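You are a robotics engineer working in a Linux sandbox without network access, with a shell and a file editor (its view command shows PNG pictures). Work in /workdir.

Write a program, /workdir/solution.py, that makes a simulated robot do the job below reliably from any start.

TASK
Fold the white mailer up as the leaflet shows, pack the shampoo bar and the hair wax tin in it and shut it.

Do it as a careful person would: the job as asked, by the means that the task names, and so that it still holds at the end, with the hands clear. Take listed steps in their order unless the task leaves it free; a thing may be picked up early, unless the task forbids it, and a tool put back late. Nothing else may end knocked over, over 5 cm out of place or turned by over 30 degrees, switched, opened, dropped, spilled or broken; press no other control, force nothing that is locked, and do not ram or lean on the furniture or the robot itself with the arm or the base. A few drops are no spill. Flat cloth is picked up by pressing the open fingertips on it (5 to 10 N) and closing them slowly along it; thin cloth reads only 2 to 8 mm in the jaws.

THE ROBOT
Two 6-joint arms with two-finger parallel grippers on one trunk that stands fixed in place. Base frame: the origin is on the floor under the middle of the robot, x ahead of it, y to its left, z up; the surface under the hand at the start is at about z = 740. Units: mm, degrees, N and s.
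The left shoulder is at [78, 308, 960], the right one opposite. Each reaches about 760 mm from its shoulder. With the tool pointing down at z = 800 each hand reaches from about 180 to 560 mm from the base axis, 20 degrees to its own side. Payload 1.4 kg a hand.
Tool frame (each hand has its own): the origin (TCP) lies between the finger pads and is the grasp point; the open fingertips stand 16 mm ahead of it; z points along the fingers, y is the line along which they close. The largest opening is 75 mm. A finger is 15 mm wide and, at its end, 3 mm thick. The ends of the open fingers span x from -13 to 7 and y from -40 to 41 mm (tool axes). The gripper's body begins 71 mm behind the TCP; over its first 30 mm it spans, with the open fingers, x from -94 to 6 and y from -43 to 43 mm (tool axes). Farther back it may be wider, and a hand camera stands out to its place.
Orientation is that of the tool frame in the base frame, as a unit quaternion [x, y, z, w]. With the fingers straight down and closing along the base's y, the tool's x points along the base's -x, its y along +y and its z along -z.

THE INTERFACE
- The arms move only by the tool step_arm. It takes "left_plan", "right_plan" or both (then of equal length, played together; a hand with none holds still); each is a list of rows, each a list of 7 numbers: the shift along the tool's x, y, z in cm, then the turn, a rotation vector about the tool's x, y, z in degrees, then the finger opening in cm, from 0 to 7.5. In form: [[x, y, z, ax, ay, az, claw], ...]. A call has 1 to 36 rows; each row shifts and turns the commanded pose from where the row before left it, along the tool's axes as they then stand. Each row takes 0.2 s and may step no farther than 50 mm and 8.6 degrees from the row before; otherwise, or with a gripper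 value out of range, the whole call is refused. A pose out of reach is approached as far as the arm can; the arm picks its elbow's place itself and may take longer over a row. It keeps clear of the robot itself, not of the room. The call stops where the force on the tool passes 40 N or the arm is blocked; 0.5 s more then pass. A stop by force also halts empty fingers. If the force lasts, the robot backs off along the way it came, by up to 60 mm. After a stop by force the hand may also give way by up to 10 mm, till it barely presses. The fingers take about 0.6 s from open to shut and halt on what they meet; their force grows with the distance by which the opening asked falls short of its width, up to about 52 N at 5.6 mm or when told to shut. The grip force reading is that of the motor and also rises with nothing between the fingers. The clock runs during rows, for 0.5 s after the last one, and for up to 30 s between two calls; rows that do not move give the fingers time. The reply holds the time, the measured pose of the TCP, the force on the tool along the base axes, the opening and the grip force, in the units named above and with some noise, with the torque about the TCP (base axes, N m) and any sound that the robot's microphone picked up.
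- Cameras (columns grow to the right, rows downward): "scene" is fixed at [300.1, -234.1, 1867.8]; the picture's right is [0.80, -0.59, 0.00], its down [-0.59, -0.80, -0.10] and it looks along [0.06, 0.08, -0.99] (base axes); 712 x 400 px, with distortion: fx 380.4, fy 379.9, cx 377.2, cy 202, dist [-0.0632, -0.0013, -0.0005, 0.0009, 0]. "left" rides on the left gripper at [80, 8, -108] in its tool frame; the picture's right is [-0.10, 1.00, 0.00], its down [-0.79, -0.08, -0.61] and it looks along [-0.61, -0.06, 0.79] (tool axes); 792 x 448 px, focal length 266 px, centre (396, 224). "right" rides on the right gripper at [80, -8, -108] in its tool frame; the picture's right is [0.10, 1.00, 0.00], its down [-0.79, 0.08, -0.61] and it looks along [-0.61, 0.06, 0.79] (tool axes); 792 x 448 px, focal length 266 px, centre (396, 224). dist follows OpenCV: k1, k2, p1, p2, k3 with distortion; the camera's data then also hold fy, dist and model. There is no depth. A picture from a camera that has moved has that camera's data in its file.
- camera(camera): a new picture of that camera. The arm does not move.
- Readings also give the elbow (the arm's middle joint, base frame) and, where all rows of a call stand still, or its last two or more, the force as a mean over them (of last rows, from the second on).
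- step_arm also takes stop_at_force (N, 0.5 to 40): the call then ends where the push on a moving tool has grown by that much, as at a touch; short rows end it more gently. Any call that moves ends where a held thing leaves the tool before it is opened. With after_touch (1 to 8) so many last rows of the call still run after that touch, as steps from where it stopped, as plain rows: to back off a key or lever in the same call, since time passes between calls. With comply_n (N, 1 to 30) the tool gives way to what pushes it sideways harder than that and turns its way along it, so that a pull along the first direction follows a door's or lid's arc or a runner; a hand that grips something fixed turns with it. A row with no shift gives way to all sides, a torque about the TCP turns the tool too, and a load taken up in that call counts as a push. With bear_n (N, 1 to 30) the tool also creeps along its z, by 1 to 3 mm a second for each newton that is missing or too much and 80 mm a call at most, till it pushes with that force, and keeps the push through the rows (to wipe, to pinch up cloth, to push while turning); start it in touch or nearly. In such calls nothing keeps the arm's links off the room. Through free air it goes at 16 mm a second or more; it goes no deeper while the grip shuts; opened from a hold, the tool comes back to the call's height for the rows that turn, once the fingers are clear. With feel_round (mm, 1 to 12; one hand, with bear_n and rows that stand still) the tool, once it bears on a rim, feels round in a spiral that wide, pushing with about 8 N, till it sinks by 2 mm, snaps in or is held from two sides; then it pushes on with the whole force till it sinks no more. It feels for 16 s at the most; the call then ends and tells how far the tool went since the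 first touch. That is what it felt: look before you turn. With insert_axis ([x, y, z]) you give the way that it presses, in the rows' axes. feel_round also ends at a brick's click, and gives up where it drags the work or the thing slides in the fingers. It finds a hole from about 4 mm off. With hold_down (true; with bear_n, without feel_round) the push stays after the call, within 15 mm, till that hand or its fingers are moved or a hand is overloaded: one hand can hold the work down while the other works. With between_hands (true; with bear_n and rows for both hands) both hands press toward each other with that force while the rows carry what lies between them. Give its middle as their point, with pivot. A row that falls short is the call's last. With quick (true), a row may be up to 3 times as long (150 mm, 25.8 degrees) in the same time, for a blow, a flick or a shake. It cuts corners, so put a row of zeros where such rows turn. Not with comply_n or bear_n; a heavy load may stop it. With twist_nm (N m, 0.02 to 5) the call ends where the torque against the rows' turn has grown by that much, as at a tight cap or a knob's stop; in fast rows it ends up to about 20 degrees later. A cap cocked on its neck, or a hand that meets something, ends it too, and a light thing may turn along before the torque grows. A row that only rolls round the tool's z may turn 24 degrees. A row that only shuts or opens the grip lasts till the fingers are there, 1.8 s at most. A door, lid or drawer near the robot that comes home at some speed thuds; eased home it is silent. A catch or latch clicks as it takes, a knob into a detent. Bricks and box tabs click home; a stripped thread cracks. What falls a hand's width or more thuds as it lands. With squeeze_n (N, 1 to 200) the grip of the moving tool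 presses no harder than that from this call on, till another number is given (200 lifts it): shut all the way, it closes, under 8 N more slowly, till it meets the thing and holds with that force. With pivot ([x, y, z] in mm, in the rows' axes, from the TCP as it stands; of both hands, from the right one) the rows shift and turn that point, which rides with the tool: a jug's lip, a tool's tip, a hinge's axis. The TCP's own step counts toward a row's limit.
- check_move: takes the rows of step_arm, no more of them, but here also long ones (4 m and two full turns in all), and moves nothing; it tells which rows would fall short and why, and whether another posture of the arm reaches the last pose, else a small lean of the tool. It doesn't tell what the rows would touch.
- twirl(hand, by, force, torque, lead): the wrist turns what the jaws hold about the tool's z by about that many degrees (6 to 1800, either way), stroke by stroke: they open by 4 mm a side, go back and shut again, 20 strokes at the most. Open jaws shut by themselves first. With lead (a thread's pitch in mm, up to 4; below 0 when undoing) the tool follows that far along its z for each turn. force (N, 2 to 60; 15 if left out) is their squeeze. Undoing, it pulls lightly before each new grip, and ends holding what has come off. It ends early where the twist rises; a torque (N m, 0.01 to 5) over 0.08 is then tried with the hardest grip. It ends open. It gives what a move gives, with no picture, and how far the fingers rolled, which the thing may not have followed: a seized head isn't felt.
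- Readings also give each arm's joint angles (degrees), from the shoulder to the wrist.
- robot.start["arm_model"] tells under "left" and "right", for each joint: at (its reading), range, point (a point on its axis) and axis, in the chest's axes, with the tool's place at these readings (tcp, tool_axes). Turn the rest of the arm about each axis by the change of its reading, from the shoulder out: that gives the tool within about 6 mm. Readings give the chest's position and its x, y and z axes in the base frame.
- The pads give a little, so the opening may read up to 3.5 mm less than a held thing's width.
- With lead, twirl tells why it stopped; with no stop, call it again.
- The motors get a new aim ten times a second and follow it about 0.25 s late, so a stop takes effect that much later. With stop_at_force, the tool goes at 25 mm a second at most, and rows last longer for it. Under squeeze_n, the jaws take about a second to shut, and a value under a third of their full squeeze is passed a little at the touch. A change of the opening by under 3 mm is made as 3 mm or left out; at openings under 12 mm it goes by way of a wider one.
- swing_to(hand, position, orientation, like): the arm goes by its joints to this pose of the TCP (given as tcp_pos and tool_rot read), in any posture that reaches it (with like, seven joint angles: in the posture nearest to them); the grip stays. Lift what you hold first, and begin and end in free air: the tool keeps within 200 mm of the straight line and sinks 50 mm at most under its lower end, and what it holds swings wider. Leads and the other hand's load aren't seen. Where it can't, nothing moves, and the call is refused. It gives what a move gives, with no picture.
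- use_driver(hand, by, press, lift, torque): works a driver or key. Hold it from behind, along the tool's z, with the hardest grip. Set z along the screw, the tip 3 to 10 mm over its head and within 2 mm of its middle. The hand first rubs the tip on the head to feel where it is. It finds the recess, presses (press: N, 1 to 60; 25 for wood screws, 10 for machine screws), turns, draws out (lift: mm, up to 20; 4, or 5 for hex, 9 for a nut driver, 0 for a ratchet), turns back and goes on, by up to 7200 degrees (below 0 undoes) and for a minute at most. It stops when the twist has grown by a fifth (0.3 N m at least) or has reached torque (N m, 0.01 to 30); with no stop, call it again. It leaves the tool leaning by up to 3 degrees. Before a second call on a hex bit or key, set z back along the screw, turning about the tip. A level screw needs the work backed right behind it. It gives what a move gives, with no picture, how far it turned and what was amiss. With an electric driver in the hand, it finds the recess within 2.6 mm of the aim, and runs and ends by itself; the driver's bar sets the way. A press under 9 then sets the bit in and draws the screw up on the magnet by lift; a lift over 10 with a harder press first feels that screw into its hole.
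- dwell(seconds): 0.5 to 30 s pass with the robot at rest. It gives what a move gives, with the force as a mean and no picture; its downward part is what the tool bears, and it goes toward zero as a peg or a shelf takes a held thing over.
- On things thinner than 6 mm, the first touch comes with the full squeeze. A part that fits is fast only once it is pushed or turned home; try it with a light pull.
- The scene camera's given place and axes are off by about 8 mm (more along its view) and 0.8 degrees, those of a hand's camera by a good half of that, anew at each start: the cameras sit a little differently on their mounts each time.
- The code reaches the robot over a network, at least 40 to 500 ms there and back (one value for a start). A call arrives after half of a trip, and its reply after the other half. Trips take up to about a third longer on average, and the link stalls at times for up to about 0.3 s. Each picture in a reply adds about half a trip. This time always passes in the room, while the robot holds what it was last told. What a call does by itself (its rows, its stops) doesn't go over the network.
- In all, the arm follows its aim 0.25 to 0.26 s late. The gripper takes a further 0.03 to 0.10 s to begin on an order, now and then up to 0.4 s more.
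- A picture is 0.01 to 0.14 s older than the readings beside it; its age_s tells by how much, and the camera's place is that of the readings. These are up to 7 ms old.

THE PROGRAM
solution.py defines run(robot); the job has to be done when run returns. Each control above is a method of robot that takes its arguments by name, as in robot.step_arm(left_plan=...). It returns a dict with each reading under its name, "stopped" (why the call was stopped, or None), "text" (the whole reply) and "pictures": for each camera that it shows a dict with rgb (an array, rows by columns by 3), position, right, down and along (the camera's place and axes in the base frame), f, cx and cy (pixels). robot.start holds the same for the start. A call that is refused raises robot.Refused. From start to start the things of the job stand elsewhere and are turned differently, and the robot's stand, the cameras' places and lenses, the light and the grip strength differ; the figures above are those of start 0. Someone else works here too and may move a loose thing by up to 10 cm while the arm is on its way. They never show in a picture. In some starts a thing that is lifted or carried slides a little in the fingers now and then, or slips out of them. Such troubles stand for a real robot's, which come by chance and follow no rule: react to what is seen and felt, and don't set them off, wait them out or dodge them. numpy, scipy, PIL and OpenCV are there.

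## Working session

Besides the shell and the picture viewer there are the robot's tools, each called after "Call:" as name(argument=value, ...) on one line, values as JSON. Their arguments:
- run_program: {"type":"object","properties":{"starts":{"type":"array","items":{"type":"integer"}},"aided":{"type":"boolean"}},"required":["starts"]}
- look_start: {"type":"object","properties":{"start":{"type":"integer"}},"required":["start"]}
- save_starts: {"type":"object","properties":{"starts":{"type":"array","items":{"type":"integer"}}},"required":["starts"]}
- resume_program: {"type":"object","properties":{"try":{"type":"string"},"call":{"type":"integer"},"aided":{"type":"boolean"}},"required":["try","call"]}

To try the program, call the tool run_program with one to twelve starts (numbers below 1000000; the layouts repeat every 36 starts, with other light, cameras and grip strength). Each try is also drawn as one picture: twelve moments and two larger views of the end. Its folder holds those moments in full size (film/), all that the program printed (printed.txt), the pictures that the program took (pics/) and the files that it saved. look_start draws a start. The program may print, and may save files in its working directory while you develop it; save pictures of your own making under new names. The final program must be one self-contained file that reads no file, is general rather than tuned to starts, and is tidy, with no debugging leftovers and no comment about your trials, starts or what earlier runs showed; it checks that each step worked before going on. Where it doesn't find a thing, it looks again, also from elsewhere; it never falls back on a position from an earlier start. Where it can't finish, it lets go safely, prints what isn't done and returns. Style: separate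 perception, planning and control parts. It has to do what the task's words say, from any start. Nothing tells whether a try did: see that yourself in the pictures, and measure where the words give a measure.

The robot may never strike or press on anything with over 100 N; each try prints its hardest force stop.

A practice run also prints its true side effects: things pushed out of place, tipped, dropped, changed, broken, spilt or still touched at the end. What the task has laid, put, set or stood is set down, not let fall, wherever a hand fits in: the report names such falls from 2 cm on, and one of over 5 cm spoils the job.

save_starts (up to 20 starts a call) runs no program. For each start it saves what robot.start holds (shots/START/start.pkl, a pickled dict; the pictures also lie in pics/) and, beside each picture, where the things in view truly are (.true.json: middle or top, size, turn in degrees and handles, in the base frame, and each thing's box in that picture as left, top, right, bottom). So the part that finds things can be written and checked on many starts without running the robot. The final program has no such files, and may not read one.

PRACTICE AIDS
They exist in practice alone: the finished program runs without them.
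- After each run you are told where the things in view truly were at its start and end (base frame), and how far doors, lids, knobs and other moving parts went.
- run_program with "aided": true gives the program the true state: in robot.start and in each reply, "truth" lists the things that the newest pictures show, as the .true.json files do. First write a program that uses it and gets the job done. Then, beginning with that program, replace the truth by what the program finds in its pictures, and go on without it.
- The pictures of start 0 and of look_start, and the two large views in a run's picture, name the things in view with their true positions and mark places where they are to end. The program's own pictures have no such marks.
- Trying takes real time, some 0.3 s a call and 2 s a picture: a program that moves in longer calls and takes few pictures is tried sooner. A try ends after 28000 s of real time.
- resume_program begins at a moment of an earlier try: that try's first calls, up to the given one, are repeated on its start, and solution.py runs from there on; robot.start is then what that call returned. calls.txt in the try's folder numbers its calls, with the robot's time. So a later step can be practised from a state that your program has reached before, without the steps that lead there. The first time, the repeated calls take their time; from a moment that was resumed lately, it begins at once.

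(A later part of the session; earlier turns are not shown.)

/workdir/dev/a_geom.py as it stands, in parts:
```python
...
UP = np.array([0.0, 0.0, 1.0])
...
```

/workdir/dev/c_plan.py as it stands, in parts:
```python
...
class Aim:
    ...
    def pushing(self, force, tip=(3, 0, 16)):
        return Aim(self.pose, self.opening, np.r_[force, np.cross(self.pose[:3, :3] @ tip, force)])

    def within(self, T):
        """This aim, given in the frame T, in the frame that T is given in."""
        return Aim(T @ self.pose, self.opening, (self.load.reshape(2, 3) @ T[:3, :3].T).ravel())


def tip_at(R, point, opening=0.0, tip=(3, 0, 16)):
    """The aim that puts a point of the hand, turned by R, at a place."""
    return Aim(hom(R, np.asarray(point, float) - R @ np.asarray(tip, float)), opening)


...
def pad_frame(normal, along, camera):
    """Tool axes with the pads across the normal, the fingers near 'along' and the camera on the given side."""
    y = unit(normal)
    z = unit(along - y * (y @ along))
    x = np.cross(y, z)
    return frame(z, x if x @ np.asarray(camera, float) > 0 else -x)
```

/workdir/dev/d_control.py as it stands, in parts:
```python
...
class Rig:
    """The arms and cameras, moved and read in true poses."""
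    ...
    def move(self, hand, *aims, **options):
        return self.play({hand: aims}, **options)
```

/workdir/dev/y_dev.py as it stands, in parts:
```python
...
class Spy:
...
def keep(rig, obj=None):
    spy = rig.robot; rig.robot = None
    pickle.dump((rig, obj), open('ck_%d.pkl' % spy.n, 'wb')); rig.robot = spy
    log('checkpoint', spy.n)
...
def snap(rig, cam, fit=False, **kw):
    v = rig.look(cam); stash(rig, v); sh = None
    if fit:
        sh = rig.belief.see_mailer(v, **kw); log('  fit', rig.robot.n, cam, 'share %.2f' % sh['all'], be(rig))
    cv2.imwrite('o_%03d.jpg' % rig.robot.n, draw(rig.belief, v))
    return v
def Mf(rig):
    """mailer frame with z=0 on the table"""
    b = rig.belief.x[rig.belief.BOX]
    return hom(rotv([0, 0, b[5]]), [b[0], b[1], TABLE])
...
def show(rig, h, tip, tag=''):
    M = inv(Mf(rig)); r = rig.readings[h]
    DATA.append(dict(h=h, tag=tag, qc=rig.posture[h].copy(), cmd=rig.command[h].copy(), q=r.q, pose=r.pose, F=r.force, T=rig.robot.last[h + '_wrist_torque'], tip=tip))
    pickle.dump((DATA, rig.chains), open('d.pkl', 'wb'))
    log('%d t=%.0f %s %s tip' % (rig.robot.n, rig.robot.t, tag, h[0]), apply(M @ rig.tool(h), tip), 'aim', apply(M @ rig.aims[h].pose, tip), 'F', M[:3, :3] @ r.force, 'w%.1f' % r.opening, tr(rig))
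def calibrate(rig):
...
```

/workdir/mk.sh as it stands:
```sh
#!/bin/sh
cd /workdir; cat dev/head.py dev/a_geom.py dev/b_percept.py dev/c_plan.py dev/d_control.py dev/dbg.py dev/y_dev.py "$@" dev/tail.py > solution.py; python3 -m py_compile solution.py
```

```bash
cd /workdir; cat dev/b_percept.py
```

```text
# ---------------------------------------------------------------- perception

class View:
    """One picture, with its lens and the arms' readings at that time."""

    def __init__(self, name, picture, readings):
        self.name, self.readings = name, readings
        self.nominal = hom(frame(picture['along'], picture['right']), picture['position'])
        self.f = np.array([picture['f'], picture.get('fy', picture['f'])], float)
        self.c = np.array([picture['cx'], picture['cy']], float) - 0.5
        self.dist = picture.get('dist')
        self.rgb = cv2.GaussianBlur(np.asarray(picture['rgb'], np.float32), (0, 0), 0.7)
        self.blue = np.ascontiguousarray(self.rgb[..., 2])

    def pixels(self, Y):
        """Pixels of points that are given in the camera's frame."""
        xy = Y[..., :2] / np.maximum(Y[..., 2:], 1.0)
        if self.dist is not None:
            k1, k2, p1, p2, k3 = self.dist
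            x, y = xy[..., 0], xy[..., 1]
            r2 = np.minimum(x * x + y * y, 2.5)
            s = 1 + r2 * (k1 + r2 * (k2 + r2 * k3))
            xy = np.stack([x * s + 2 * p1 * x * y + p2 * (r2 + 2 * x * x),
                           y * s + p1 * (r2 + 2 * y * y) + 2 * p2 * x * y], -1)
        return xy * self.f + self.c

    def within(self, uv, margin=3):
        h, w = self.blue.shape
        u, v = uv[..., 0], uv[..., 1]
        return (u > margin) & (u < w - 1 - margin) & (v > margin) & (v < h - 1 - margin)

    @staticmethod
    def sample(image, uv):
        grid = np.clip(uv, -1e4, 1e4).astype(np.float32).reshape(-1, uv.shape[-2], 2)
        values = cv2.remap(image, grid[..., 0], grid[..., 1], cv2.INTER_LINEAR, borderMode=cv2.BORDER_REPLICATE)
        return values.reshape(uv.shape[:-1] + image.shape[2:])


def find_fingertip(view, uv, up):
    """Pixel of the end of a dark finger that points along 'up' and is expected at uv, or None."""
    side = np.array([-up[1], up[0]])
    a, b = np.arange(-40, 28, 0.25), np.arange(-30, 30.1, 0.25)
    grey = view.sample(view.rgb.max(2), uv + a[:, None, None] * up + b[None, :, None] * side)
    dark = np.percentile(grey[a < -26], 8)
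    if np.percentile(grey[a > 14], 10) < 1.6 * dark + 10:
        return None
    labels = cv2.connectedComponents((grey < (dark + np.percentile(grey[a > 0], 35)) / 2).astype(np.uint8))[1]
    root = labels[np.searchsorted(a, -30)]
    if not root.any():
        return None
    finger = labels == np.bincount(root[root > 0]).argmax()
    width = finger.sum(1) * 0.25
    end = np.nonzero(width > 1.5)[0].max()
    if a[end] > 24 or end < 40 or width[end - 16] > 14:
        return None
    last = finger[end - 10:end - 2]
    return uv + a[end] * up + (last * b).sum() / last.sum() * side


def edge_samples(step=5.0):
    """Points along the panels' borders: place, outward direction, panel, and the panel across a crease or -1."""
    rows = []
    for name, (parent, _, _, outline) in PANELS.items():
        corners = np.array(outline, float)
        joined = [m for m in NAMES if m == parent or PANELS[m][0] == name]
        for a, b in zip(corners, np.roll(corners, -1, 0)):
            d = unit(b - a)
            out = np.array([d[1], -d[0]])
            n = max(1, round(np.linalg.norm(b - a) / step))
            for u in (np.arange(n) + 0.5) / n:
                p = a + u * (b - a)
                across = [NAMES.index(m) for m in joined if inside(PANELS[m][3], p + 0.5 * out)]
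                rows.append([*p, 0, *out, 0, NAMES.index(name), across[0] if across else -1])
    rows = np.array(rows)
    return rows[:, :3], rows[:, 3:6], rows[:, 6].astype(int), rows[:, 7].astype(int)


EDGE_AT, EDGE_OUT, EDGE_PANEL, EDGE_ACROSS = edge_samples()
MOVES_WITH = np.array([[m in carried_by(f) for f in FOLDS] for m in NAMES])


def first_panel(poses, eye, points, skip):
    """For rays from the eye through the points: where each first meets a panel (1 at the point), else inf."""
    nearest = np.full(len(points), np.inf)
    for i, name in enumerate(NAMES):
        back = inv(poses[i])
        e, d = apply(back, eye), (points - eye) @ back[:3, :3].T
        t = (np.copysign(CARD / 2, e[2]) - e[2]) / np.where(np.abs(d[:, 2]) < 1e-9, 1e-9, d[:, 2])
        hit = (t > 0) & (skip != i) & inside(PANELS[name][3], e[:2] + t[:, None] * d[:, :2])
        nearest = np.where(hit, np.minimum(nearest, t), nearest)
    return nearest


class Outline:
    """The mailer's edges as a camera should see them."""

    def __init__(self, view, camera, box, angles, hidden):
        local = panel_poses(angles)
        self.poses = poses = np.array([box @ local[n] for n in NAMES])
        eye = camera[:3, 3]
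        R, t = poses[EDGE_PANEL, :3, :3], poses[EDGE_PANEL, :3, 3]
        height = ((eye - poses[:, :3, 3]) * poses[:, :3, 2]).sum(1)
        face = np.sign(height)
        normal = R[:, :, 2] * face[EDGE_PANEL, None]
        X = np.einsum('nij,nj->ni', R, EDGE_AT) + t + normal * CARD / 2
        out = np.einsum('nij,nj->ni', R, EDGE_OUT)
        ray = X - eye
        distance = np.linalg.norm(ray, axis=1)
        ray /= distance[:, None]
        to_camera = inv(camera)
        Y = apply(to_camera, X)
        uv = view.pixels(Y)
        tangent = view.pixels(apply(to_camera, X + 0.5 * np.cross(normal, out))) - uv
        n = tangent[:, ::-1] * [1, -1] / (np.linalg.norm(tangent, axis=1, keepdims=True) + 1e-9)
        spread = ((view.pixels(apply(to_camera, X + 0.5 * out)) - uv) * n).sum(1) * 2
        n *= np.sign(spread)[:, None]
        cut = EDGE_ACROSS < 0
        keep = (Y[:, 2] > 25) & view.within(uv) & (np.abs(spread) > 0.12) & ((normal * ray).sum(1) < -0.15)
        keep &= cut | (face[EDGE_ACROSS] != face[EDGE_PANEL])
        keep &= view.sample(hidden, uv) > distance
        k = np.nonzero(keep)[0]
        own = EDGE_PANEL[k]
        lean = (3.0 / np.abs(spread[k]))[:, None] * out[k]
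        free = first_panel(poses, eye, X[k] - np.minimum(1, 3 / np.linalg.norm(lean, axis=1))[:, None] * lean, own)
        beyond = first_panel(poses, eye, X[k] + 1.5 * lean, own)
        seen = free > 1 - 2.0 / distance[k]
        core = cut[k] & (-(out[k] * ray[k]).sum(1) * CARD * view.f[0] / distance[k] > 1.2)
        clear = np.isinf(beyond)
        level = np.abs(beyond - 1) * distance[k] < 2.0
        use = seen & (clear | ((beyond > 1) & ~level))
        k = k[use]
        self.index, self.panel = k, EDGE_PANEL[k]
        self.X, self.Y, self.uv, self.n = X[k], Y[k], uv[k], n[k]
        self.falls = (clear | core)[use]

    def evidence(self, view, reach):
        """Offsets across the edges (px) and how much each looks like the border of white card."""
        s = np.arange(-reach - 3, reach + 3.1, 0.5)
        line = view.sample(view.blue, self.uv[:, None] + s[None, :, None] * self.n[:, None])
        drop = (line[:, 4:-8] - line[:, 8:-4]) / (line[:, 4:-8] + 10)
        white = np.percentile(view.blue, 97)
        card = np.clip((np.minimum(line[:, 1:-11], line[:, 3:-9]) / white - 0.3) / 0.2, 0, 1)
        return s[6:-6], card * np.where(self.falls[:, None], drop, np.abs(drop))

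    def match(self, view, reach):
        """For each edge point: the offset of the edge in the picture (px), and whether there is one."""
        s, strength = self.evidence(view, reach)
        peak = np.zeros(strength.shape, bool)
        peak[:, 1:-1] = (strength[:, 1:-1] >= strength[:, :-2]) & (strength[:, 1:-1] > strength[:, 2:])
        peak &= strength > np.where(self.falls, 0.06, 0.035)[:, None]
        score = peak * np.minimum(strength, 0.2) * np.exp(-0.5 * (s / (0.7 * reach)) ** 2)
        i, k = np.arange(len(score)), np.clip(score.argmax(1), 1, len(s) - 2)
        a, b, c = strength[i, k - 1], strength[i, k], strength[i, k + 1]
        return s[k] + 0.5 * np.clip(0.5 * (a - c) / np.minimum(a - 2 * b + c, -1e-6), -1, 1), score[i, k] > 0


class Belief:
    """Joint estimate of the arms' and cameras' errors, the mailer's pose and its crease angles."""
    ARM = np.r_[np.radians([0.5, 0.5, 0.7, 2.5, 2.0, 3.0] + [0.4] * 6 + [0.7] * 4), 8, 8, 3,
                np.radians([0.45] * 3), 3, 3, 6]
    SCENE = np.r_[np.radians([0.8] * 3), 8, 8, 16]
    JITTER = np.r_[np.radians([0.15] * 3), 0.6, 0.6, 0.6]
    PART = {'left': slice(0, 25), 'right': slice(25, 50), 'scene': slice(50, 56)}
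    BOX, ANGLES = slice(56, 62), slice(62, 62 + len(FOLDS))
    TIP_CORNER = np.array([6.0, 0.8, 15.0])

    def __init__(self, chains):
        self.chains = chains
        box = np.r_[500, 500, 0.5, 0.001, 0.001, 3]
        self.P = np.diag(np.r_[self.ARM, self.ARM, self.SCENE, box, [0.1] * len(FOLDS)] ** 2)
        self.x = np.zeros(len(self.P))
        self.x[self.BOX][2] = TABLE + CARD / 2

    def tool(self, hand, pose, q, x=None):
        """Where a hand truly is when it reads this pose and these joint angles."""
        e, chain = (self.x if x is None else x)[self.PART[hand]], self.chains[hand]
        T, points, axes = chain.links(q)
        dq = e[:6] + e[6:12] * (q - np.radians([0, 45, 90, 45, 90, 0]))
        dq[1:5] += e[12:16] * np.cross(axes, T[:3, 3] - points)[1:5, 2] / 300
        return hom(t=e[16:19]) @ chain.forward(q + dq) @ inv(T) @ pose

    def reading_for(self, hand, goal, q):
        """The pose that a hand has to read to be truly at the goal, its joint angles, and the shortfall."""
        pose = goal
        for _ in range(3):
            q, short = self.chains[hand].solve(pose, q)
            pose = inv(self.tool(hand, np.eye(4), q)) @ goal
        q, short = self.chains[hand].solve(pose, q)
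        return pose, q, short

    def mount(self, name, x):
        e = x[self.PART[name]][-6:]
        return hom(rotv(e[:3]), e[3:])

    def camera(self, view, x=None):
        x = self.x if x is None else x
        if view.name == 'scene':
            return view.nominal @ self.mount('scene', x)
        reading = view.readings[view.name]
        return self.tool(view.name, reading.pose, reading.q, x) @ camera_mount(view.name) @ self.mount(view.name, x)

    def box(self, x=None):
        b = (self.x if x is None else x)[self.BOX]
        return hom(rotv([b[3], b[4], 0]) @ rotv([0, 0, b[5]]), b[:3])

    def angles(self, x=None):
        return dict(zip(FOLDS, (self.x if x is None else x)[self.ANGLES]))

    def reset(self, i, value, sigma):
        self.P[i, :] = self.P[:, i] = 0
        self.x[i], self.P[i, i] = value, sigma ** 2

    def place_box(self, x, y, yaw, sigma, sigma_yaw):
        i = self.BOX.start
        self.reset(i, x, sigma)
        self.reset(i + 1, y, sigma)
        self.reset(i + 5, np.radians(yaw), np.radians(sigma_yaw))

    def loosen_box(self, sigma, sigma_yaw):
        i = self.BOX.start + np.array([0, 1, 5])
        self.P[i, i] += np.array([sigma, sigma, np.radians(sigma_yaw)]) ** 2

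    def expect(self, sigma, **angles):
        for name, value in angles.items():
            self.reset(self.ANGLES.start + FOLDS.index(name), value, sigma)

    def correct(self, J, residual, sigma):
        gain = self.P @ J.T @ np.linalg.inv(J @ self.P @ J.T + sigma ** 2 * np.eye(len(J)))
        self.x = self.x + gain @ residual
        self.P = self.P - gain @ J @ self.P
        self.P = (self.P + self.P.T) / 2

    def derivative(self, function, part):
        """Numeric derivative of a function of the state, for one part of the state."""
        at = function(self.x)
        J = np.zeros((len(at), len(self.x)))
        for i in range(part.start, part.stop):
            x = self.x.copy()
            x[i] += 1e-4
            J[:, i] = (function(x) - at) / 1e-4
        return at, J

    def see_fingertips(self, view):
        """Ties a hand's camera to its open fingertips; tells whether both were found."""
        hand = view.name
        tips = np.array([(self.TIP_CORNER + [0, view.readings[hand].opening / 2, 0]) * [1, s, 1] for s in (-1, 1)])

        def project(x, points=tips):
            return view.pixels(apply(inv(camera_mount(hand) @ self.mount(hand, x)), points)).ravel()

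        ends, roots = project(self.x).reshape(2, 2), project(self.x, tips - [0, 0, 16]).reshape(2, 2)
        found = [find_fingertip(view, e, unit(e - r)) for e, r in zip(ends, roots)]
        if found[0] is None or found[1] is None:
            return False
        at, J = self.derivative(project, self.PART[hand])
        residual = np.concatenate(found) - at
        if residual @ np.linalg.solve(J @ self.P @ J.T + np.eye(4), residual) > 25:
            return False
        self.correct(J, residual, 0.5)
        return True

    def robot_depth(self, view, camera):
        """For each pixel the distance of the nearest piece of a hand or forearm, with some room round it."""
        depth = np.full(view.blue.shape, 1e6, np.float32)
        pieces = []
        for hand, reading in view.readings.items():
            T = inv(camera) @ self.tool(hand, reading.pose, reading.q)
            hulls = hand_hulls(hand, reading.opening)
            pieces += [apply(T, h) for h in (hulls[:-2] if hand == view.name else hulls)]
            if hand != view.name:
                joints = apply(inv(camera), self.chains[hand].links(reading.q)[1])
                ball = 45 * np.array([[1, 0, 0], [0, 1, 0], [0.7, 0.7, 0], [0.7, -0.7, 0]])
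                ball = np.vstack([ball, -ball])
                pieces += [np.vstack([a + ball, b + ball]) for a, b in zip(joints[1:], joints[2:])]
        for Y in sorted(pieces, key=lambda p: -np.linalg.norm(p, axis=1).min()):
            if (Y[:, 2] > 15).sum() > 2:
                hull = cv2.convexHull(np.clip(view.pixels(Y[Y[:, 2] > 15]), -5e3, 5e3).astype(np.int32))
                cv2.fillConvexPoly(depth, hull, float(np.linalg.norm(Y, axis=1).min()))
        return cv2.erode(depth, np.ones((9, 9), np.uint8))

    def edge_jacobians(self, view, camera, edges, x):
        """How the edge points move across their edges with the camera's pose and with the mailer's state."""
        Y = edges.Y
        g = np.stack([((view.pixels(Y + 0.1 * d) - edges.uv) * edges.n).sum(1) * 10 for d in np.eye(3)], 1)
        by_camera = -np.hstack([np.cross(Y, g), g])
        g = g @ camera[:3, :3].T
        by_state = np.zeros((len(Y), len(x)))
        by_state[:, self.BOX] = np.hstack([g, np.cross(edges.X - x[self.BOX][:3], g)])
        for j, name in enumerate(FOLDS):
            _, point, out, _ = PANELS[name]
            T = edges.poses[j + 1]
            swing = np.cross(T[:3, :3] @ [out[1], -out[0], 0], edges.X - apply(T, [*point, 0]))
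            by_state[:, self.ANGLES.start + j] = np.radians((swing * g).sum(1)) * MOVES_WITH[edges.panel, j]
        return by_camera, by_state

    def see_mailer(self, view, reaches=(10, 6, 4, 3, 3), least=0.55):
        """Fits the mailer's edges in a picture; returns the share of them that were found, by panel and in all."""
        n = len(self.x)
        base = self.camera(view)

        def shift(x):
            D = inv(base) @ self.camera(view, x)
            return np.r_[logr(D[:3, :3]), D[:3, 3]]

        link = self.derivative(shift, self.PART[view.name])[1]
        prior = np.zeros((n + 6, n + 6))
        prior[:n, :n] = np.linalg.inv(self.P)
        prior[n:, n:] = np.diag(self.JITTER ** -2.0)
        start = np.r_[self.x, np.zeros(6)]
        z = start.copy()
        for reach in reaches:
            camera = self.camera(view, z[:n]) @ hom(rotv(z[n:n + 3]), z[n + 3:])
            edges = Outline(view, camera, self.box(z[:n]), self.angles(z[:n]), self.robot_depth(view, camera))
            if len(edges.index) < 12:
                return {'all': 0.0}
            offset, found = edges.match(view, reach)
            by_camera, by_state = self.edge_jacobians(view, camera, edges, z[:n])
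            J = np.hstack([by_state + by_camera @ link, by_camera])
            step = np.zeros(n + 6)
            for i in range(6):
                scale = max(0.7, reach / (2.0 + i))
                w = found / (1 + ((offset - J @ step) / scale) ** 2) ** (1 if i < 2 else 2) / max(1, reach / 4) ** 2
                information = prior + (J * w[:, None]).T @ J
                step = np.linalg.solve(information, (J * w[:, None]).T @ offset - prior @ (z - start))
            z += step
        good = found & (np.abs(offset - J @ step) < 1.5)
        shares = {NAMES[i]: good[edges.panel == i].mean() for i in set(edges.panel) if (edges.panel == i).sum() > 3}
        shares['all'] = good.mean() if good.sum() > 20 else 0.0
        if shares['all'] >= least:
            self.x, self.P = z[:n], np.linalg.inv(information)[:n, :n]
            self.P = (self.P + self.P.T) / 2
        return shares
```

```bash
cd /workdir; cat dev/c_plan.py dev/d_control.py dev/y_dev.py dev/dbg.py dev/e5.py dev/mo.py
```

```text
# ---------------------------------------------------------------- planning

class Aim:
    """Where a hand is to be, how wide, and the load that it is to put on what it touches (N, N mm at the TCP)."""

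    def __init__(self, pose, opening, load=None):
        self.pose, self.opening = pose, opening
        self.load = np.zeros(6) if load is None else load

    def toward(self, other, u):
        return Aim(blend(self.pose, other.pose, u), self.opening + u * (other.opening - self.opening),
                   self.load + u * (other.load - self.load))

    def shifted(self, by):
        return Aim(hom(t=by) @ self.pose, self.opening, self.load)

    def opened(self, opening):
        return Aim(self.pose, opening, self.load)

    def pushing(self, force, tip=(3, 0, 16)):
        return Aim(self.pose, self.opening, np.r_[force, np.cross(self.pose[:3, :3] @ tip, force)])

    def within(self, T):
        """This aim, given in the frame T, in the frame that T is given in."""
        return Aim(T @ self.pose, self.opening, (self.load.reshape(2, 3) @ T[:3, :3].T).ravel())


def tip_at(R, point, opening=0.0, tip=(3, 0, 16)):
    """The aim that puts a point of the hand, turned by R, at a place."""
    return Aim(hom(R, np.asarray(point, float) - R @ np.asarray(tip, float)), opening)


def leaning(toward, degrees):
    """Direction of fingers that point down and lean with their tips toward a level direction."""
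    a = np.radians(degrees)
    return unit([*toward[:2], 0]) * np.sin(a) - UP * np.cos(a)


def pad_frame(normal, along, camera):
    """Tool axes with the pads across the normal, the fingers near 'along' and the camera on the given side."""
    y = unit(normal)
    z = unit(along - y * (y @ along))
    x = np.cross(y, z)
    return frame(z, x if x @ np.asarray(camera, float) > 0 else -x)

# ---------------------------------------------------------------- control

class Rig:
    """The arms and cameras, moved and read in true poses."""
    STIFFNESS = 1000 * np.array([80, 80, 80, 11, 11.5, 10])

    def __init__(self, robot):
        self.robot = robot
        self.chains = {h: Chain(robot.start, h) for h in HANDS}
        self.belief = Belief(self.chains)
        self.take(robot.start)
        self.command, self.posture, self.aims = {}, {}, {}
        for hand in HANDS:
            self.start_over(hand, min(75.0, self.readings[hand].opening))

    def take(self, reply):
        self.readings = {h: Reading(reply, h) for h in HANDS}

    def start_over(self, hand, opening):
        """Takes the place where a hand has stopped as its command."""
        self.command[hand], self.posture[hand] = self.readings[hand].pose, self.readings[hand].q
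        self.aims[hand] = Aim(self.tool(hand), opening)

    def tool(self, hand):
        """Where the hand is."""
        return self.belief.tool(hand, self.readings[hand].pose, self.readings[hand].q)

    def look(self, camera):
        return View(camera, self.robot.camera(camera=camera)['pictures'][camera], self.readings)

    def command_for(self, hand, aim, q):
        """The pose to ask of the soft joints for an aim and its load, and the joint angles at the aim."""
        chain = self.chains[hand]
        pose, q, _ = self.belief.reading_for(hand, aim.pose, q)
        if aim.load.any():
            give = chain.jacobian(q).T @ aim.load / self.STIFFNESS
            pose = chain.forward(q + give) @ inv(chain.forward(q)) @ pose
        return pose, q

    def rows(self, paths, step, swing):
        """Cuts paths of equal length into short steps: for each hand a list of (row, aim, command, joint angles)."""
        rows = {h: [(None, self.aims[h], self.command[h], self.posture[h])] for h in paths}
        for goals in zip(*paths.values()):
            legs = {h: (rows[h][-1][1], goal) for h, goal in zip(paths, goals)}
            n = 1
            for h, (_, goal) in legs.items():
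                span = apart(rows[h][-1][2], self.command_for(h, goal, rows[h][-1][3])[0])
                n = max(n, int(np.ceil(span[0] / step)), int(np.ceil(span[1] / swing)))
            for h, (begin, goal) in legs.items():
                for u in np.arange(1, n + 1) / n:
                    aim = begin.toward(goal, u)
                    command, q = self.command_for(h, aim, rows[h][-1][3])
                    D = inv(rows[h][-1][2]) @ command
                    spin = logr(D[:3, :3])
                    spin *= min(1, np.radians(8.5) / (np.linalg.norm(spin) + 1e-12))
                    shift = D[:3, 3] * min(1, 49 / (np.linalg.norm(D[:3, 3]) + 1e-12))
                    row = [*shift / 10, *np.degrees(spin), np.clip(aim.opening, 0, 75) / 10]
                    rows[h].append(([float(v) for v in row], aim, rows[h][-1][2] @ hom(rotv(spin), shift), q))
        return {h: r[1:] for h, r in rows.items()}

    def play(self, paths, step=20.0, swing=6.0, rest=0, **options):
        """Takes the hands through lists of aims of equal length; tells whether they got through."""
        rows = self.rows(paths, step, swing)
        for r in rows.values():
            r += [([0.0] * 6 + r[-1][0][6:], *r[-1][1:])] * rest
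        for i in range(0, len(next(iter(rows.values()))), 36):
            reply = self.robot.step_arm(**{h + '_plan': [r[0] for r in rows[h][i:i + 36]] for h in rows}, **options)
            self.take(reply)
            for h in rows:
                _, self.aims[h], self.command[h], self.posture[h] = rows[h][i:i + 36][-1]
            if reply['stopped'] or 'short' in reply['text']:
                for h in rows:
                    self.start_over(h, self.aims[h].opening)
                return False
        return True

    def move(self, hand, *aims, **options):
        return self.play({hand: aims}, **options)

# ================================================================ DEV HARNESS
import pickle, os, time, glob
LOGF = open('log.txt', 'w') if '/runs/' in os.getcwd() else None
def log(*a):
    print(*a, file=LOGF, flush=True)
def say(*a):
    log(*a); print(*a)
np.set_printoptions(suppress=True, precision=1, linewidth=200)
DATA = []
class Spy:
    def __init__(s, robot, n=0):
        s._r = robot; s.n = n; s.start = robot.start; s.Refused = robot.Refused; s.truth = robot.start.get('truth', []); s.t = 0; s.last = robot.start
        s.txt = open('texts.txt', 'w')
    def __getattr__(s, name):
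        f = getattr(s._r, name)
        def g(**kw):
            r = f(**kw); s.n += 1
            print(s.n, name, {k: (len(v) if k.endswith('plan') else v) for k, v in kw.items()}, '\n', r['text'], file=s.txt, flush=True)
            if r.get('truth'): s.truth = r['truth']
            if 't' in r: s.t = r['t']; s.last = r
            s.reply = r
            return r
        return g
SHORT = {'front wall':'front','back wall':'back','lid':'lid','tuck flap':'tuck'}
for w, c in (('right','R'),('left','L')):
    SHORT.update({w+' outer wall':'outer'+c, w+' wall top':'top'+c, w+' inner wall':'inner'+c, w+' back ear':'backear'+c, w+' front ear':'frontear'+c, w+' lid wing':'wing'+c})
def truth_of(spy):
    ang = {}; box = None
    for t in spy.truth:
        n = t['name'].replace('white mailer', '').strip()
        if n == '': box = (*t['centre'], t['yaw'], t['tilt'])
        elif n in SHORT: ang[SHORT[n]] = t['now']
    return box, ang
def tr(rig):
    box, ang = truth_of(rig.robot)
    return 'T%s ' % (list(box) if box else '') + ' '.join('%s=%.0f' % kv for kv in ang.items() if abs(kv[1]) > 0.6)
def be(rig):
    B = rig.belief; b = B.x[B.BOX]
    return 'B[%.1f %.1f %.1f yaw %.1f tilt %.1f] ' % (*b[:3], wrap(np.degrees(b[5])), np.degrees(np.hypot(b[3], b[4]))) + ' '.join('%s=%.0f' % kv for kv in B.angles().items() if abs(kv[1]) > 0.6)
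def keep(rig, obj=None):
    spy = rig.robot; rig.robot = None
    pickle.dump((rig, obj), open('ck_%d.pkl' % spy.n, 'wb')); rig.robot = spy
    log('checkpoint', spy.n)
def restore(robot, run, call):
    rig, obj = pickle.load(open(glob.glob('/workdir/runs/%s*/ck_%d.pkl' % (run, call))[0], 'rb'))
    rig.robot = Spy(robot, call)
    if not hasattr(rig, 'aims'): rig.aims = {h: Aim(rig.belief.tool(h, rig.command[h], rig.posture[h]), rig.opening[h]) for h in HANDS}
    return rig, obj
def stash(rig, view):
    """Keeps what is needed to fit this picture again offline."""
    v = dict(view.__dict__); v.pop('blue'); v['rgb'] = np.clip(v['rgb'], 0, 255).astype('uint8')
    pickle.dump((v, rig.belief, truth_of(rig.robot)), open('v_%03d.pkl' % rig.robot.n, 'wb'))
def snap(rig, cam, fit=False, **kw):
    v = rig.look(cam); stash(rig, v); sh = None
    if fit:
        sh = rig.belief.see_mailer(v, **kw); log('  fit', rig.robot.n, cam, 'share %.2f' % sh['all'], be(rig))
    cv2.imwrite('o_%03d.jpg' % rig.robot.n, draw(rig.belief, v))
    return v
def Mf(rig):
    """mailer frame with z=0 on the table"""
    b = rig.belief.x[rig.belief.BOX]
    return hom(rotv([0, 0, b[5]]), [b[0], b[1], TABLE])
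def at_tip(R, p, tip):
    return hom(R, np.asarray(p, float) - R @ np.asarray(tip, float))
def show(rig, h, tip, tag=''):
    M = inv(Mf(rig)); r = rig.readings[h]
    DATA.append(dict(h=h, tag=tag, qc=rig.posture[h].copy(), cmd=rig.command[h].copy(), q=r.q, pose=r.pose, F=r.force, T=rig.robot.last[h + '_wrist_torque'], tip=tip))
    pickle.dump((DATA, rig.chains), open('d.pkl', 'wb'))
    log('%d t=%.0f %s %s tip' % (rig.robot.n, rig.robot.t, tag, h[0]), apply(M @ rig.tool(h), tip), 'aim', apply(M @ rig.aims[h].pose, tip), 'F', M[:3, :3] @ r.force, 'w%.1f' % r.opening, tr(rig))
def calibrate(rig):
    m = truth_of(rig.robot)[0]
    B = rig.belief; B.place_box(m[0], m[1], m[3], 1, 0.5)
    C = apply(Mf(rig), [0, 30, 0])
    rig.play({h: [Aim(hom(frame([0, 0, -1], [-1, 0, 0]), [300, s * 330, 950]), 75)] for h, s in zip(HANDS, (1, -1))}, step=40, swing=8)
    for h, s in zip(HANDS, (1, -1)):
        for i, (dx, dy, z, zx, zy, a) in enumerate([(-60, 60, 900, 0, 0, 0), (-30, 60, 850, 0.2, -0.5, 50), (-60, 130, 800, 0.2, -0.6, 90), (-90, 0, 810, 0.6, 0, -10), (-60, 30, 810, 0.1, -0.1, 40)]):
            R = frame([zx, zy * s, -1], [-np.cos(np.radians(a)), s * np.sin(np.radians(a)), 0])
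            rig.move(h, Aim(hom(R, [C[0] + dx, C[1] + s * dy, z]), 75), step=40, swing=8)
            v = rig.look(h); stash(rig, v)
            ft = B.see_fingertips(v) if i < 3 else None
            sh = B.see_mailer(v, reaches=(30, 25, 20, 15, 10, 6, 4, 3, 3) if i < 3 else (15, 10, 6, 4, 3, 3))
            log('cal', h, i, ft, 'share %.2f' % sh['all'], be(rig))
            cv2.imwrite('o_%03d.jpg' % rig.robot.n, draw(B, v))
        rig.move(h, Aim(hom(frame([0, 0, -1], [-1, 0, 0]), [300, s * 330, 900]), 75), step=40, swing=8)
    snap(rig, 'scene', True, reaches=(12, 10, 6, 4, 3, 2))
    for h in HANDS: log(h, np.degrees(B.x[B.PART[h]][:6]), B.x[B.PART[h]][16:19], B.x[B.PART[h]][22:])

from scipy.spatial import ConvexHull, cKDTree
def hull_points(H, step=2.5):
    c = ConvexHull(H); P = []
    for t in H[c.simplices]:
        n = int(max(np.linalg.norm(t - np.roll(t, 1, 0), axis=1)) / step) + 1
        i, j = np.mgrid[:n + 1, :n + 1]; k = i + j <= n
        P.append(t[0] + np.outer(i[k] / n, t[1] - t[0]) + np.outer(j[k] / n, t[2] - t[0]))
    P = np.vstack(P); return P[np.unique(np.round(P / (step * 0.7)), axis=0, return_index=True)[1]], c.equations
_HC = {}
def hand_model(h, w):
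    k = (h, round(w))
    if k not in _HC:
        parts = [hull_points(H) for H in hand_hulls(h, w)]
        P = np.vstack([p for p, _ in parts]); _HC[k] = (P, np.concatenate([[i] * len(p) for i, (p, _) in enumerate(parts)]), cKDTree(P), [e for _, e in parts])
    return _HC[k]
PARTS = ['f%d' % i for i in range(5)] * 2 + ['body', 'wrist', 'stalk', 'cam']
def hand_dist(h, T, w, X):
    P, part, tree, EQ = hand_model(h, w)
    Y = apply(inv(T), X); d, j = tree.query(Y)
    near = np.nonzero(d < 25)[0]
    if len(near):
        ins = np.min([(Y[near] @ E[:, :3].T + E[:, 3]).max(1) for E in EQ], 0)
        d[near] = np.where(ins < 0, ins, d[near])
    i = d.argmin()
    return d[i], PARTS[part[j[i]]], i
def hands_gap(TL, wl, TR, wr):
    P, part = hand_model('right', wr)[:2]
    d, a, i = hand_dist('left', TL, wl, apply(TR, P[::5]))
    return '%.0f %s-%s' % (d, a, PARTS[part[::5][i]])
_G = {n: (lambda g: g[inside(PANELS[n][3], g)])(np.mgrid[-214:215:2.5, -113:267:2.5].reshape(2, -1).T) for n in NAMES}
_G = {n: np.vstack([np.c_[g, np.zeros(len(g))], EDGE_AT[EDGE_PANEL == i]]) for i, (n, g) in enumerate(_G.items())}
def box_gaps(h, T, w, angles, limit=12):
    """T in the mailer frame with z=0 on the table"""
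    out = []; PP = panel_poses(angles)
    for n in NAMES:
        d, a, i = hand_dist(h, T, w, apply(PP[n], _G[n]) + [0, 0, 1.5])
        if d - 1.5 < limit: out.append('%s:%s %.0f' % (n, a, d - 1.5))
    P, part = hand_model(h, w)[:2]; z = apply(T, P)[:, 2]; k = part >= 10
    if z[k].min() < 25: out.append('table:%s %.0f' % (PARTS[part[k][z[k].argmin()]], z[k].min()))
    return ' | '.join(out)
def draw(B,view,s=1,hands=True,pts=False,flip=True):
    img=cv2.resize(np.clip(view.rgb[:,:,::-1],0,255).astype('uint8'),None,fx=s,fy=s,interpolation=cv2.INTER_CUBIC)
    Tc=B.camera(view)
    def line(a,b,col):
        if a[2]>20 and b[2]>20:
            u=np.clip((view.pixels(np.array([a,b]))+0.5)*s-0.5,-9000,9000)
            cv2.line(img,tuple((u[0]*16).astype(int).tolist()),tuple((u[1]*16).astype(int).tolist()),col,1,cv2.LINE_AA,4)
    if pts:
        e=Outline(view,Tc,B.box(),B.angles(),B.robot_depth(view,Tc))
        if len(e.uv):
          off,fd=e.match(view,3)
          for u,f,o,g in zip(e.uv,e.falls,off,fd):
            cv2.circle(img,tuple((((u+0.5)*s-0.5)*16).astype(int).tolist()),20,((0,200,0) if f else (255,120,0)) if g and abs(o)<1.5 else (0,0,255),-1,cv2.LINE_AA,4)
    else:
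      PP=panel_poses(B.angles())
      for n in NAMES:
        T=inv(Tc)@B.box()@PP[n]; P=np.array([[x,y,0] for x,y in PANELS[n][3]],float)
        P[:,2]=1.5*np.sign(inv(T)[2,3]); Y=apply(T,P)
        for a,b in zip(Y,np.roll(Y,-1,0)): line(a,b,(0,0,255))
    if hands:
      for h,r in view.readings.items():
        T=inv(Tc)@B.tool(h,r.pose,r.q)
        for H in hand_hulls(h,r.opening)[:None if h!=view.name else 11]:
            Y=apply(T,H)
            if (Y[:,2]>15).all():
                hull=cv2.convexHull((((view.pixels(Y)+0.5)*s-0.5)*16).astype(np.int32)); cv2.polylines(img,[hull],True,(0,255,255),1,cv2.LINE_AA,4)
    return img[::-1,::-1].copy() if flip and view.name!='scene' else img
def tile(ims,f='tmp/a.png',cols=2,w=1584):
    ims=[cv2.resize(i,(ims[0].shape[1],ims[0].shape[0])) for i in ims]
    while len(ims)%cols: ims.append(np.zeros_like(ims[0]))
    im=np.vstack([np.hstack(ims[i:i+cols]) for i in range(0,len(ims),cols)])
    s=min(1,w/im.shape[1]); cv2.imwrite(f,cv2.resize(im,None,fx=s,fy=s,interpolation=cv2.INTER_AREA))
def run(robot):
    rig, _ = restore(robot, '017', 44)
    X, Y = np.eye(3)[:2]
    for lead, side, w, push in [(6, 25, 60, 3), (6, 25, 60, 5), (6, 4, 60, 3), (6, 4, 60, 5), (20, 4, 45, 3), (20, 4, 45, 5), (12, 4, 0, 4), (35, 4, 45, 4)]:
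        log('--- lead, side, w, push', lead, side, w, push)
        M = Mf(rig); a = np.radians(lead)
        R = pad_frame(Y * np.cos(a) + UP * np.sin(a), leaning(-X, side), X); tp = (7, -w / 2 * np.sign(R[1, 1]), 16)
        A = lambda y, z, f=(0, 0, 0), R=R: tip_at(R, [35, y, z], w, tp).pushing(np.array(f, float), tp).within(M)
        rig.move('right', A(-122, 30), A(-117, 12))
        rig.belief.loosen_box(2, 1); v = rig.look('right'); rig.belief.see_mailer(v); M = Mf(rig)
        rig.move('right', A(-116, 4), A(-116, 0), A(-116, 0, (0, 0, -4)), step=3); show(rig, 'right', tp, 'touch')
        rig.move('right', A(-112, 0, (0, push + 2, -4)), A(-112, 0, (0, push + 1, -2)), step=4); show(rig, 'right', tp, 'push')
        snap(rig, 'right')
        for z in (0, 4, 9):
            rig.move('right', A(-112, z, (0, push, z * 0.15)), step=2); show(rig, 'right', tp, 'lift')
        rig.move('right', A(-125, 10), A(-122, 25), step=6); show(rig, 'right', tp, 'off')
        if truth_of(rig.robot)[1].get('front', 0) > 0.5:
            rig.move('right', A(-100, 25), A(-100, 3, (0, 0, -6)), A(-100, 25), step=8); show(rig, 'right', tp, 'flat')
    keep(rig)
import sys,glob,cv2,numpy as np,os
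run=sorted(glob.glob('/workdir/runs/%s*'%(sys.argv[1] if '_' in sys.argv[1] else '%03d_'%int(sys.argv[1]))))[0]
sel=sys.argv[2:]; cols=2; raw=False
if sel and sel[0]=='raw': raw=True; sel=sel[1:]
if sel and sel[0].startswith('c'): cols=int(sel[0][1:]); sel=sel[1:]
fs=sorted(glob.glob(run+'/o_*.jpg')); num=lambda f:int(os.path.basename(f)[2:-4].split('_')[0])
if sel and ':' in sel[0]:
    a,b=sel[0].split(':'); fs=[f for f in fs if int(a or 0)<=num(f)<=int(b or 9999)]
elif sel: fs=[f for s in sel for f in fs if num(f)==int(s)]
ims=[]
for f in fs:
    i=cv2.imread(f)
    if raw:
        import pickle; sys.path.insert(0,'/workdir')
        g=glob.glob(run+'/pics/%03d_*.png'%num(f))
        if g:
            i=cv2.imread(g[0]); i=i if 'scene' in g[0] else i[::-1,::-1].copy()
    i=cv2.resize(i,(792,448)); cv2.putText(i,str(num(f)),(5,25),0,0.8,(0,0,255),2); ims.append(i)
while len(ims)%cols: ims.append(np.zeros_like(ims[0]))
im=np.vstack([np.hstack(ims[i:i+cols]) for i in range(0,len(ims),cols)])
s=min(1,1584/im.shape[1]); im=cv2.resize(im,None,fx=s,fy=s,interpolation=cv2.INTER_AREA)
cv2.imwrite('/workdir/tmp/a.png',im); print([num(f) for f in fs])
```

View /workdir/start0/pics/000_scene.png

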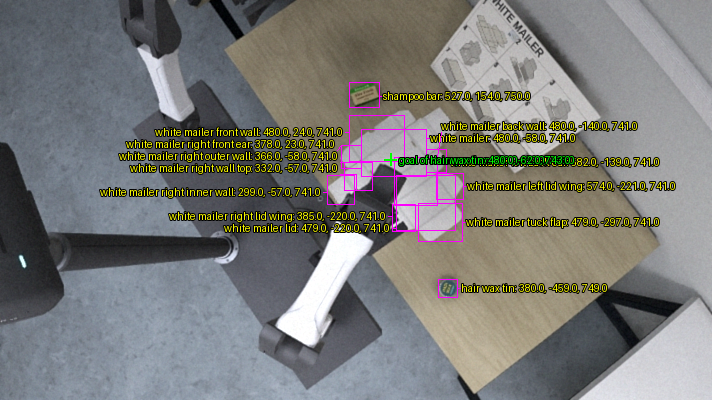

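```bash
cd /workdir; ls tmp pics runs | head -100; cat shots/23/pics/000_scene.true.json | head -c 5000; cat dev/e6.py
```

```text
pics:

runs:
003_start25
004_start25
005_start25
006_start25
007_start25
008_start1
008_start10
008_start25
009_start23
010_start23
011_start23
012_start23
012_start8
013_start23
014_start23
015_start23
016_start23
017_start23
018_start23
019_start23

tmp:
a.png
all0.png
all1.png
all2.png
an.py
an2.py
an3.py
b.png
cal.pkl
poses.npy
t.py
t2.py
t3.py
{"time_s": 0.0, "things": [{"name": "white mailer", "centre": [356.0, 61.0, 741.0], "size": [166.0, 103.0, 3.0], "yaw": -75.0, "tilt": 0, "foot_top_z": [740.0, 743.0], "box": [326, 194, 407, 256]}, {"name": "shampoo bar", "centre": [451.0, 364.0, 750.0], "size": [78.0, 52.0, 20.0], "yaw": 131.0, "tilt": 0, "foot_top_z": [740.0, 760.0], "box": [215, 163, 257, 203]}, {"name": "white mailer inside", "top": [360.0, 62.0, 743.0], "size": [122.0, 76.0], "yaw": -75.0}, {"name": "hair wax tin", "centre": [496.0, -317.0, 749.0], "size": [52.0, 52.0, 18.0], "yaw": 152.0, "tilt": 0, "foot_top_z": [740.0, 758.0], "box": [517, 153, 540, 177]}, {"name": "white mailer left inner wall", "centre": [311.0, 236.0, 741.0], "handles": [[305.0, 258.0, 741.0]], "moves": "turns", "axis": [0.97, 0.25, 0.0], "pivot": [318.0, 207.0, 741.0], "now": -0.0, "shut_open": [90.0, 0.0], "box": [272, 220, 306, 267]}, {"name": "white mailer left wall top", "centre": [319.0, 204.0, 741.0], "moves": "turns", "axis": [0.97, 0.25, 0.0], "pivot": [320.0, 201.0, 741.0], "now": -0.0, "shut_open": [90.0, 0.0], "box": [297, 219, 309, 261]}, {"name": "white mailer right inner wall", "centre": [402.0, -114.0, 741.0], "handles": [[407.0, -136.0, 741.0]], "moves": "turns", "axis": [-0.97, -0.25, 0.0], "pivot": [394.0, -85.0, 741.0], "now": -0.0,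 "shut_open": [90.0, 0.0], "box": [424, 183, 460, 228]}, {"name": "white mailer left outer wall", "centre": [328.0, 171.0, 741.0], "moves": "turns", "axis": [0.97, 0.25, 0.0], "pivot": [335.0, 142.0, 741.0], "now": -0.0, "shut_open": [90.0, 0.0], "box": [299, 212, 336, 262]}]}def run(robot):
    rig = Rig(Spy(robot)); rng = np.random.default_rng(0); D = []
    home = lambda s: hom(frame([0, 0, -1], [-1, 0, 0]), [330, s * 250, 900])
    rig.play({h: [(home(s), 75)] for h, s in zip(HANDS, (1, -1))}, step=40, swing=8)
    def rec(tag):
        r = rig.robot.reply
        D.append({h: dict(tag=tag, qc=rig.posture[h].copy(), cmd=rig.command[h].copy(), q=rig.readings[h].q, pose=rig.readings[h].pose, F=r[h + '_force'], T=r[h + '_wrist_torque']) for h in HANDS})
    rec('start')
    for k in range(8):
        base = {h: hom(rotv(rng.normal(size=3) * 0.2) @ home(s)[:3, :3] @ turn([0, 1, 0], -15), home(s)[:3, 3] + rng.uniform(-50, 50, 3)) for h, s in zip(HANDS, (1, -1))}
        rig.play({h: [(base[h], None)] for h in HANDS}, step=20); rec('big')
        rig.play({h: [(base[h], None)] for h in HANDS}, rest=3); rec('rest')
        for j in range(7):
            sc = [1, 2, 4, 8, 8, 3, 15][j]
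            rig.play({h: [(rig.aim(h) @ hom(rotv(rng.normal(size=3) * sc / 300), rng.normal(size=3) * sc), None)] for h in HANDS}, step=4); rec('small')
    pickle.dump((D, rig.chains), open('d.pkl', 'wb'))
```

```bash
cd /workdir; python3 - <<'E'
import json,glob,numpy as np
P=np.load('tmp/poses.npy')
for s in range(36):
    th={}
    for f in glob.glob('shots/%d/pics/*.true.json'%s):
        for t in json.load(open(f))['things']: th[t['name']]=t
    b=th.get('shampoo bar',{}); t=th.get('hair wax tin',{})
    print(s, '%4.0f %4.0f %5.0f'%(P[s,0],P[s,1],np.degrees(P[s,2])), b.get('centre'), b.get('yaw'), t.get('centre'), [n for n in th if 'mailer' not in n and n not in('shampoo bar','hair wax tin')])
E
```

```text
0  480  -58   180 [527.0, 154.0, 750.0] -16.0 [380.0, -459.0, 749.0] []
1  438  -46   -85 [620.0, 158.0, 750.0] 40.0 [585.0, -242.0, 749.0] []
2  476   48   -56 [521.0, 404.0, 750.0] 46.0 [539.0, -269.0, 749.0] []
3  510   78    71 [416.0, 330.0, 750.0] 156.0 [341.0, -192.0, 749.0] []
4  456   20  -147 [330.0, 271.0, 750.0] -54.0 [370.0, -248.0, 749.0] []
5  383  -21  -159 [275.0, 219.0, 750.0] 174.0 [477.0, -337.0, 749.0] []
6  349 -161  -122 [374.0, 177.0, 750.0] 83.0 [523.0, -425.0, 749.0] []
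7  458  -86  -103 [485.0, 300.0, 750.0] -66.0 [530.0, -364.0, 749.0] []
8  409  152    38 [612.0, 349.0, 750.0] 52.0 [521.0, -376.0, 749.0] []
9  368    1   150 [430.0, 312.0, 750.0] 139.0 [461.0, -280.0, 749.0] []
10  439  -51    27 [548.0, 186.0, 750.0] -29.0 [406.0, -292.0, 749.0] []
11  541  217   162 [499.0, 467.0, 750.0] -15.0 [456.0, -199.0, 749.0] []
12  477  -18   -53 [516.0, 260.0, 750.0] 57.0 [473.0, -325.0, 749.0] []
13  433 -151   106 [445.0, 366.0, 750.0] -110.0 [395.0, -441.0, 749.0] []
14  451   14  -135 [478.0, 245.0, 750.0] -77.0 [357.0, -276.0, 749.0] []
15  325  -92  -145 [371.0, 112.0, 750.0] 48.0 [407.0, -410.0, 749.0] []
16  445  158    68 [398.0, 476.0, 750.0] -118.0 [503.0, -181.0, 749.0] []
17  395   86   -64 [445.0, 332.0, 750.0] 31.0 [354.0, -328.0, 749.0] []
18  359  124    80 [252.0, 315.0, 750.0] -173.0 [348.0, -280.0, 749.0] []
19  474   43   -45 [458.0, 350.0, 750.0] 136.0 [323.0, -170.0, 749.0] []
20  419 -194   -75 [380.0, 303.0, 750.0] 21.0 [358.0, -434.0, 749.0] []
21  450 -155    41 [531.0, 314.0, 750.0] -39.0 [394.0, -381.0, 749.0] []
22  434  -45  -121 [490.0, 274.0, 750.0] -46.0 [410.0, -412.0, 749.0] []
23  356   61   -75 [451.0, 364.0, 750.0] 131.0 [496.0, -317.0, 749.0] []
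24  377 -125  -122 [313.0, 245.0, 750.0] -110.0 [385.0, -490.0, 749.0] []
25  420   -5    30 [601.0, 261.0, 750.0] -72.0 [477.0, -329.0, 749.0] []
26  343  -45  -167 [443.0, 338.0, 750.0] 104.0 [366.0, -389.0, 749.0] []
27  559  -45    83 [530.0, 269.0, 750.0] -105.0 [461.0, -325.0, 749.0] []
28  467 -164  -137 [556.0, 131.0, 750.0] -52.0 [411.0, -398.0, 749.0] []
29  451 -109    39 [628.0, 161.0, 750.0] -59.0 [495.0, -358.0, 749.0] []
30  441  -21   136 [308.0, 391.0, 750.0] -159.0 [443.0, -283.0, 749.0] []
31  338  152  -131 [404.0, 411.0, 750.0] 132.0 [399.0, -132.0, 749.0] []
32  401  131   -74 [530.0, 534.0, 750.0] -167.0 [529.0, -151.0, 749.0] []
33  375   95   150 [346.0, 289.0, 750.0] 132.0 [345.0, -296.0, 749.0] []
34  372 -113   -85 [443.0, 149.0, 750.0] 130.0 [492.0, -302.0, 749.0] []
35  317  -71   -89 [358.0, 288.0, 750.0] 164.0 [292.0, -452.0, 749.0] []
```

View /workdir/tmp/all0.png

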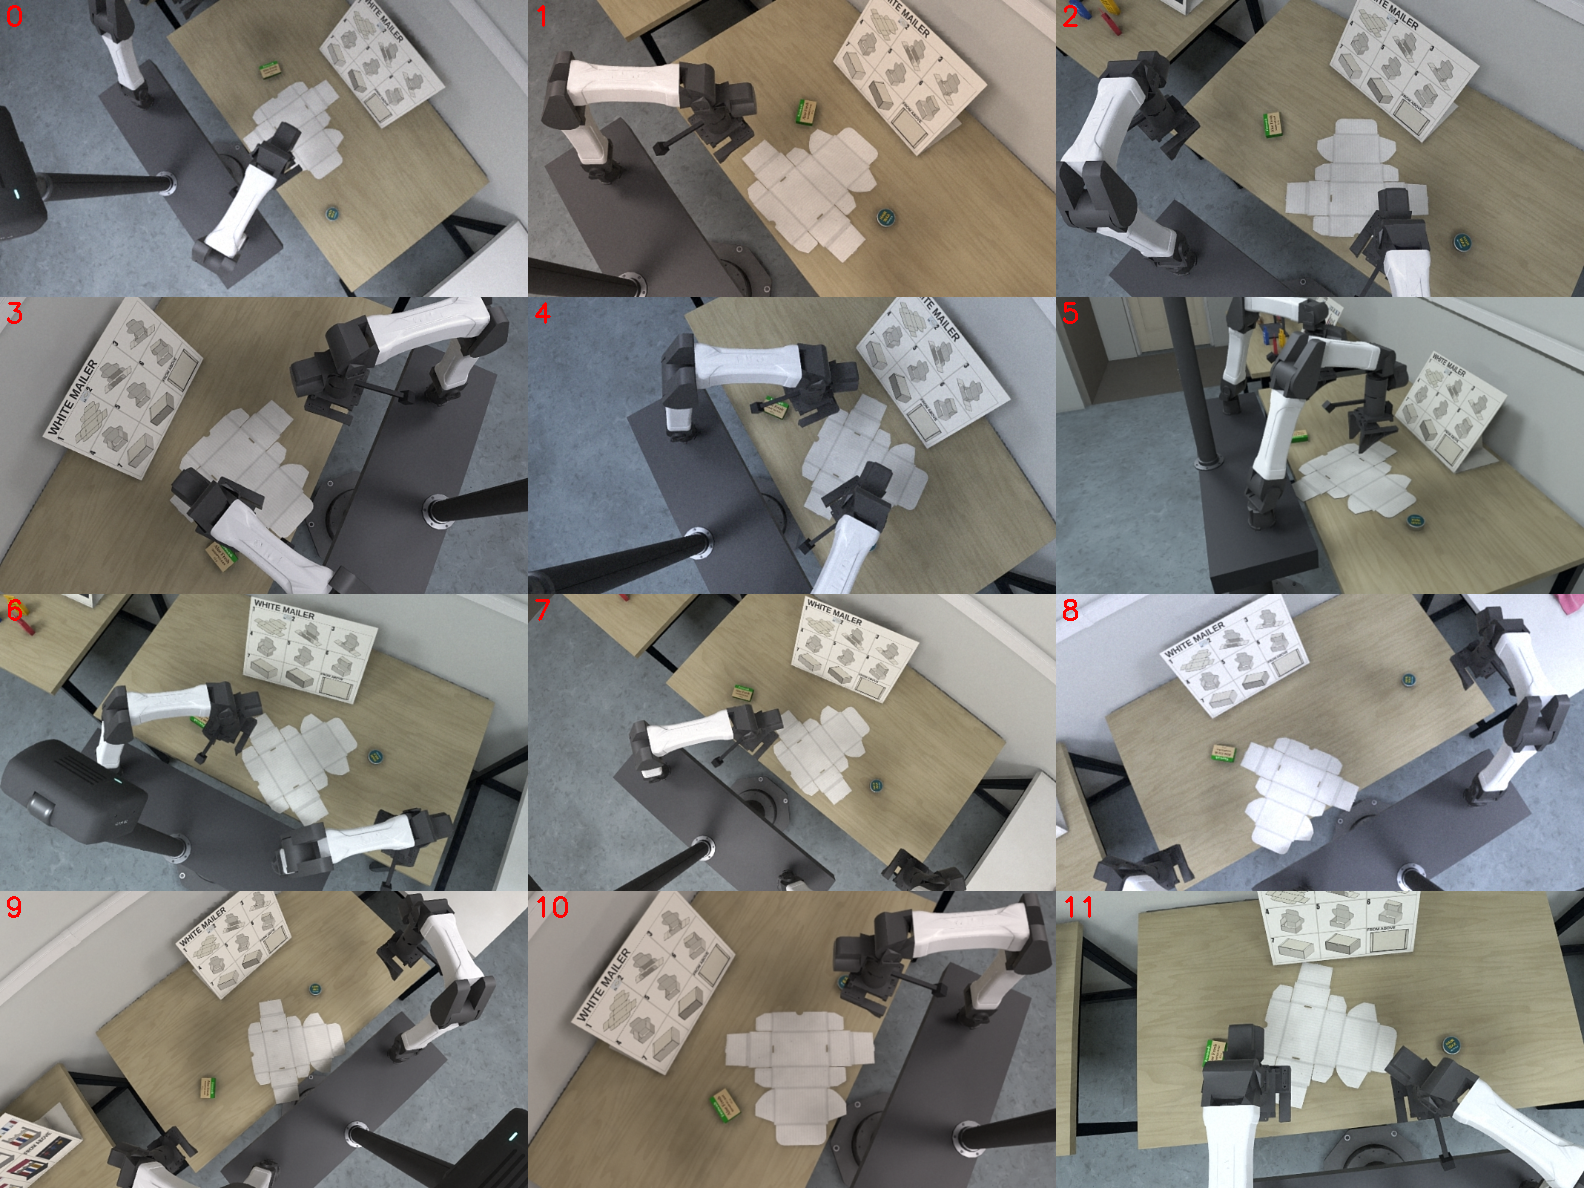

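```bash
cd /workdir; cat dev/e4.py; cat > dev/e4.py <<'E'
def run(robot):
    rig = Rig(Spy(robot))
    calibrate(rig)
    keep(rig)
    X, Y = np.eye(3)[:2]
    M = Mf(rig); cam = M[:3, :3].T @ [-1, 0, 0]
    H = lambda z, f=0: tip_at(pad_frame(Y * np.cos(0.6) - UP * np.sin(0.6), -UP, cam), [20, -10, z], 0).pushing(np.array([0, 0, -f])).within(Mf(rig))
    rig.move('right', H(60), H(20)); snap(rig, 'right', True)
    rig.move('right', H(6), H(3), H(3, 8), H(3, 15), step=3); show(rig, 'right', (3, 0, 16), 'hold')
    keep(rig)
E
./mk.sh dev/e4.py
```

```text
def run(robot):
    rig = Rig(Spy(robot))
    calibrate(rig)
    keep(rig)
```

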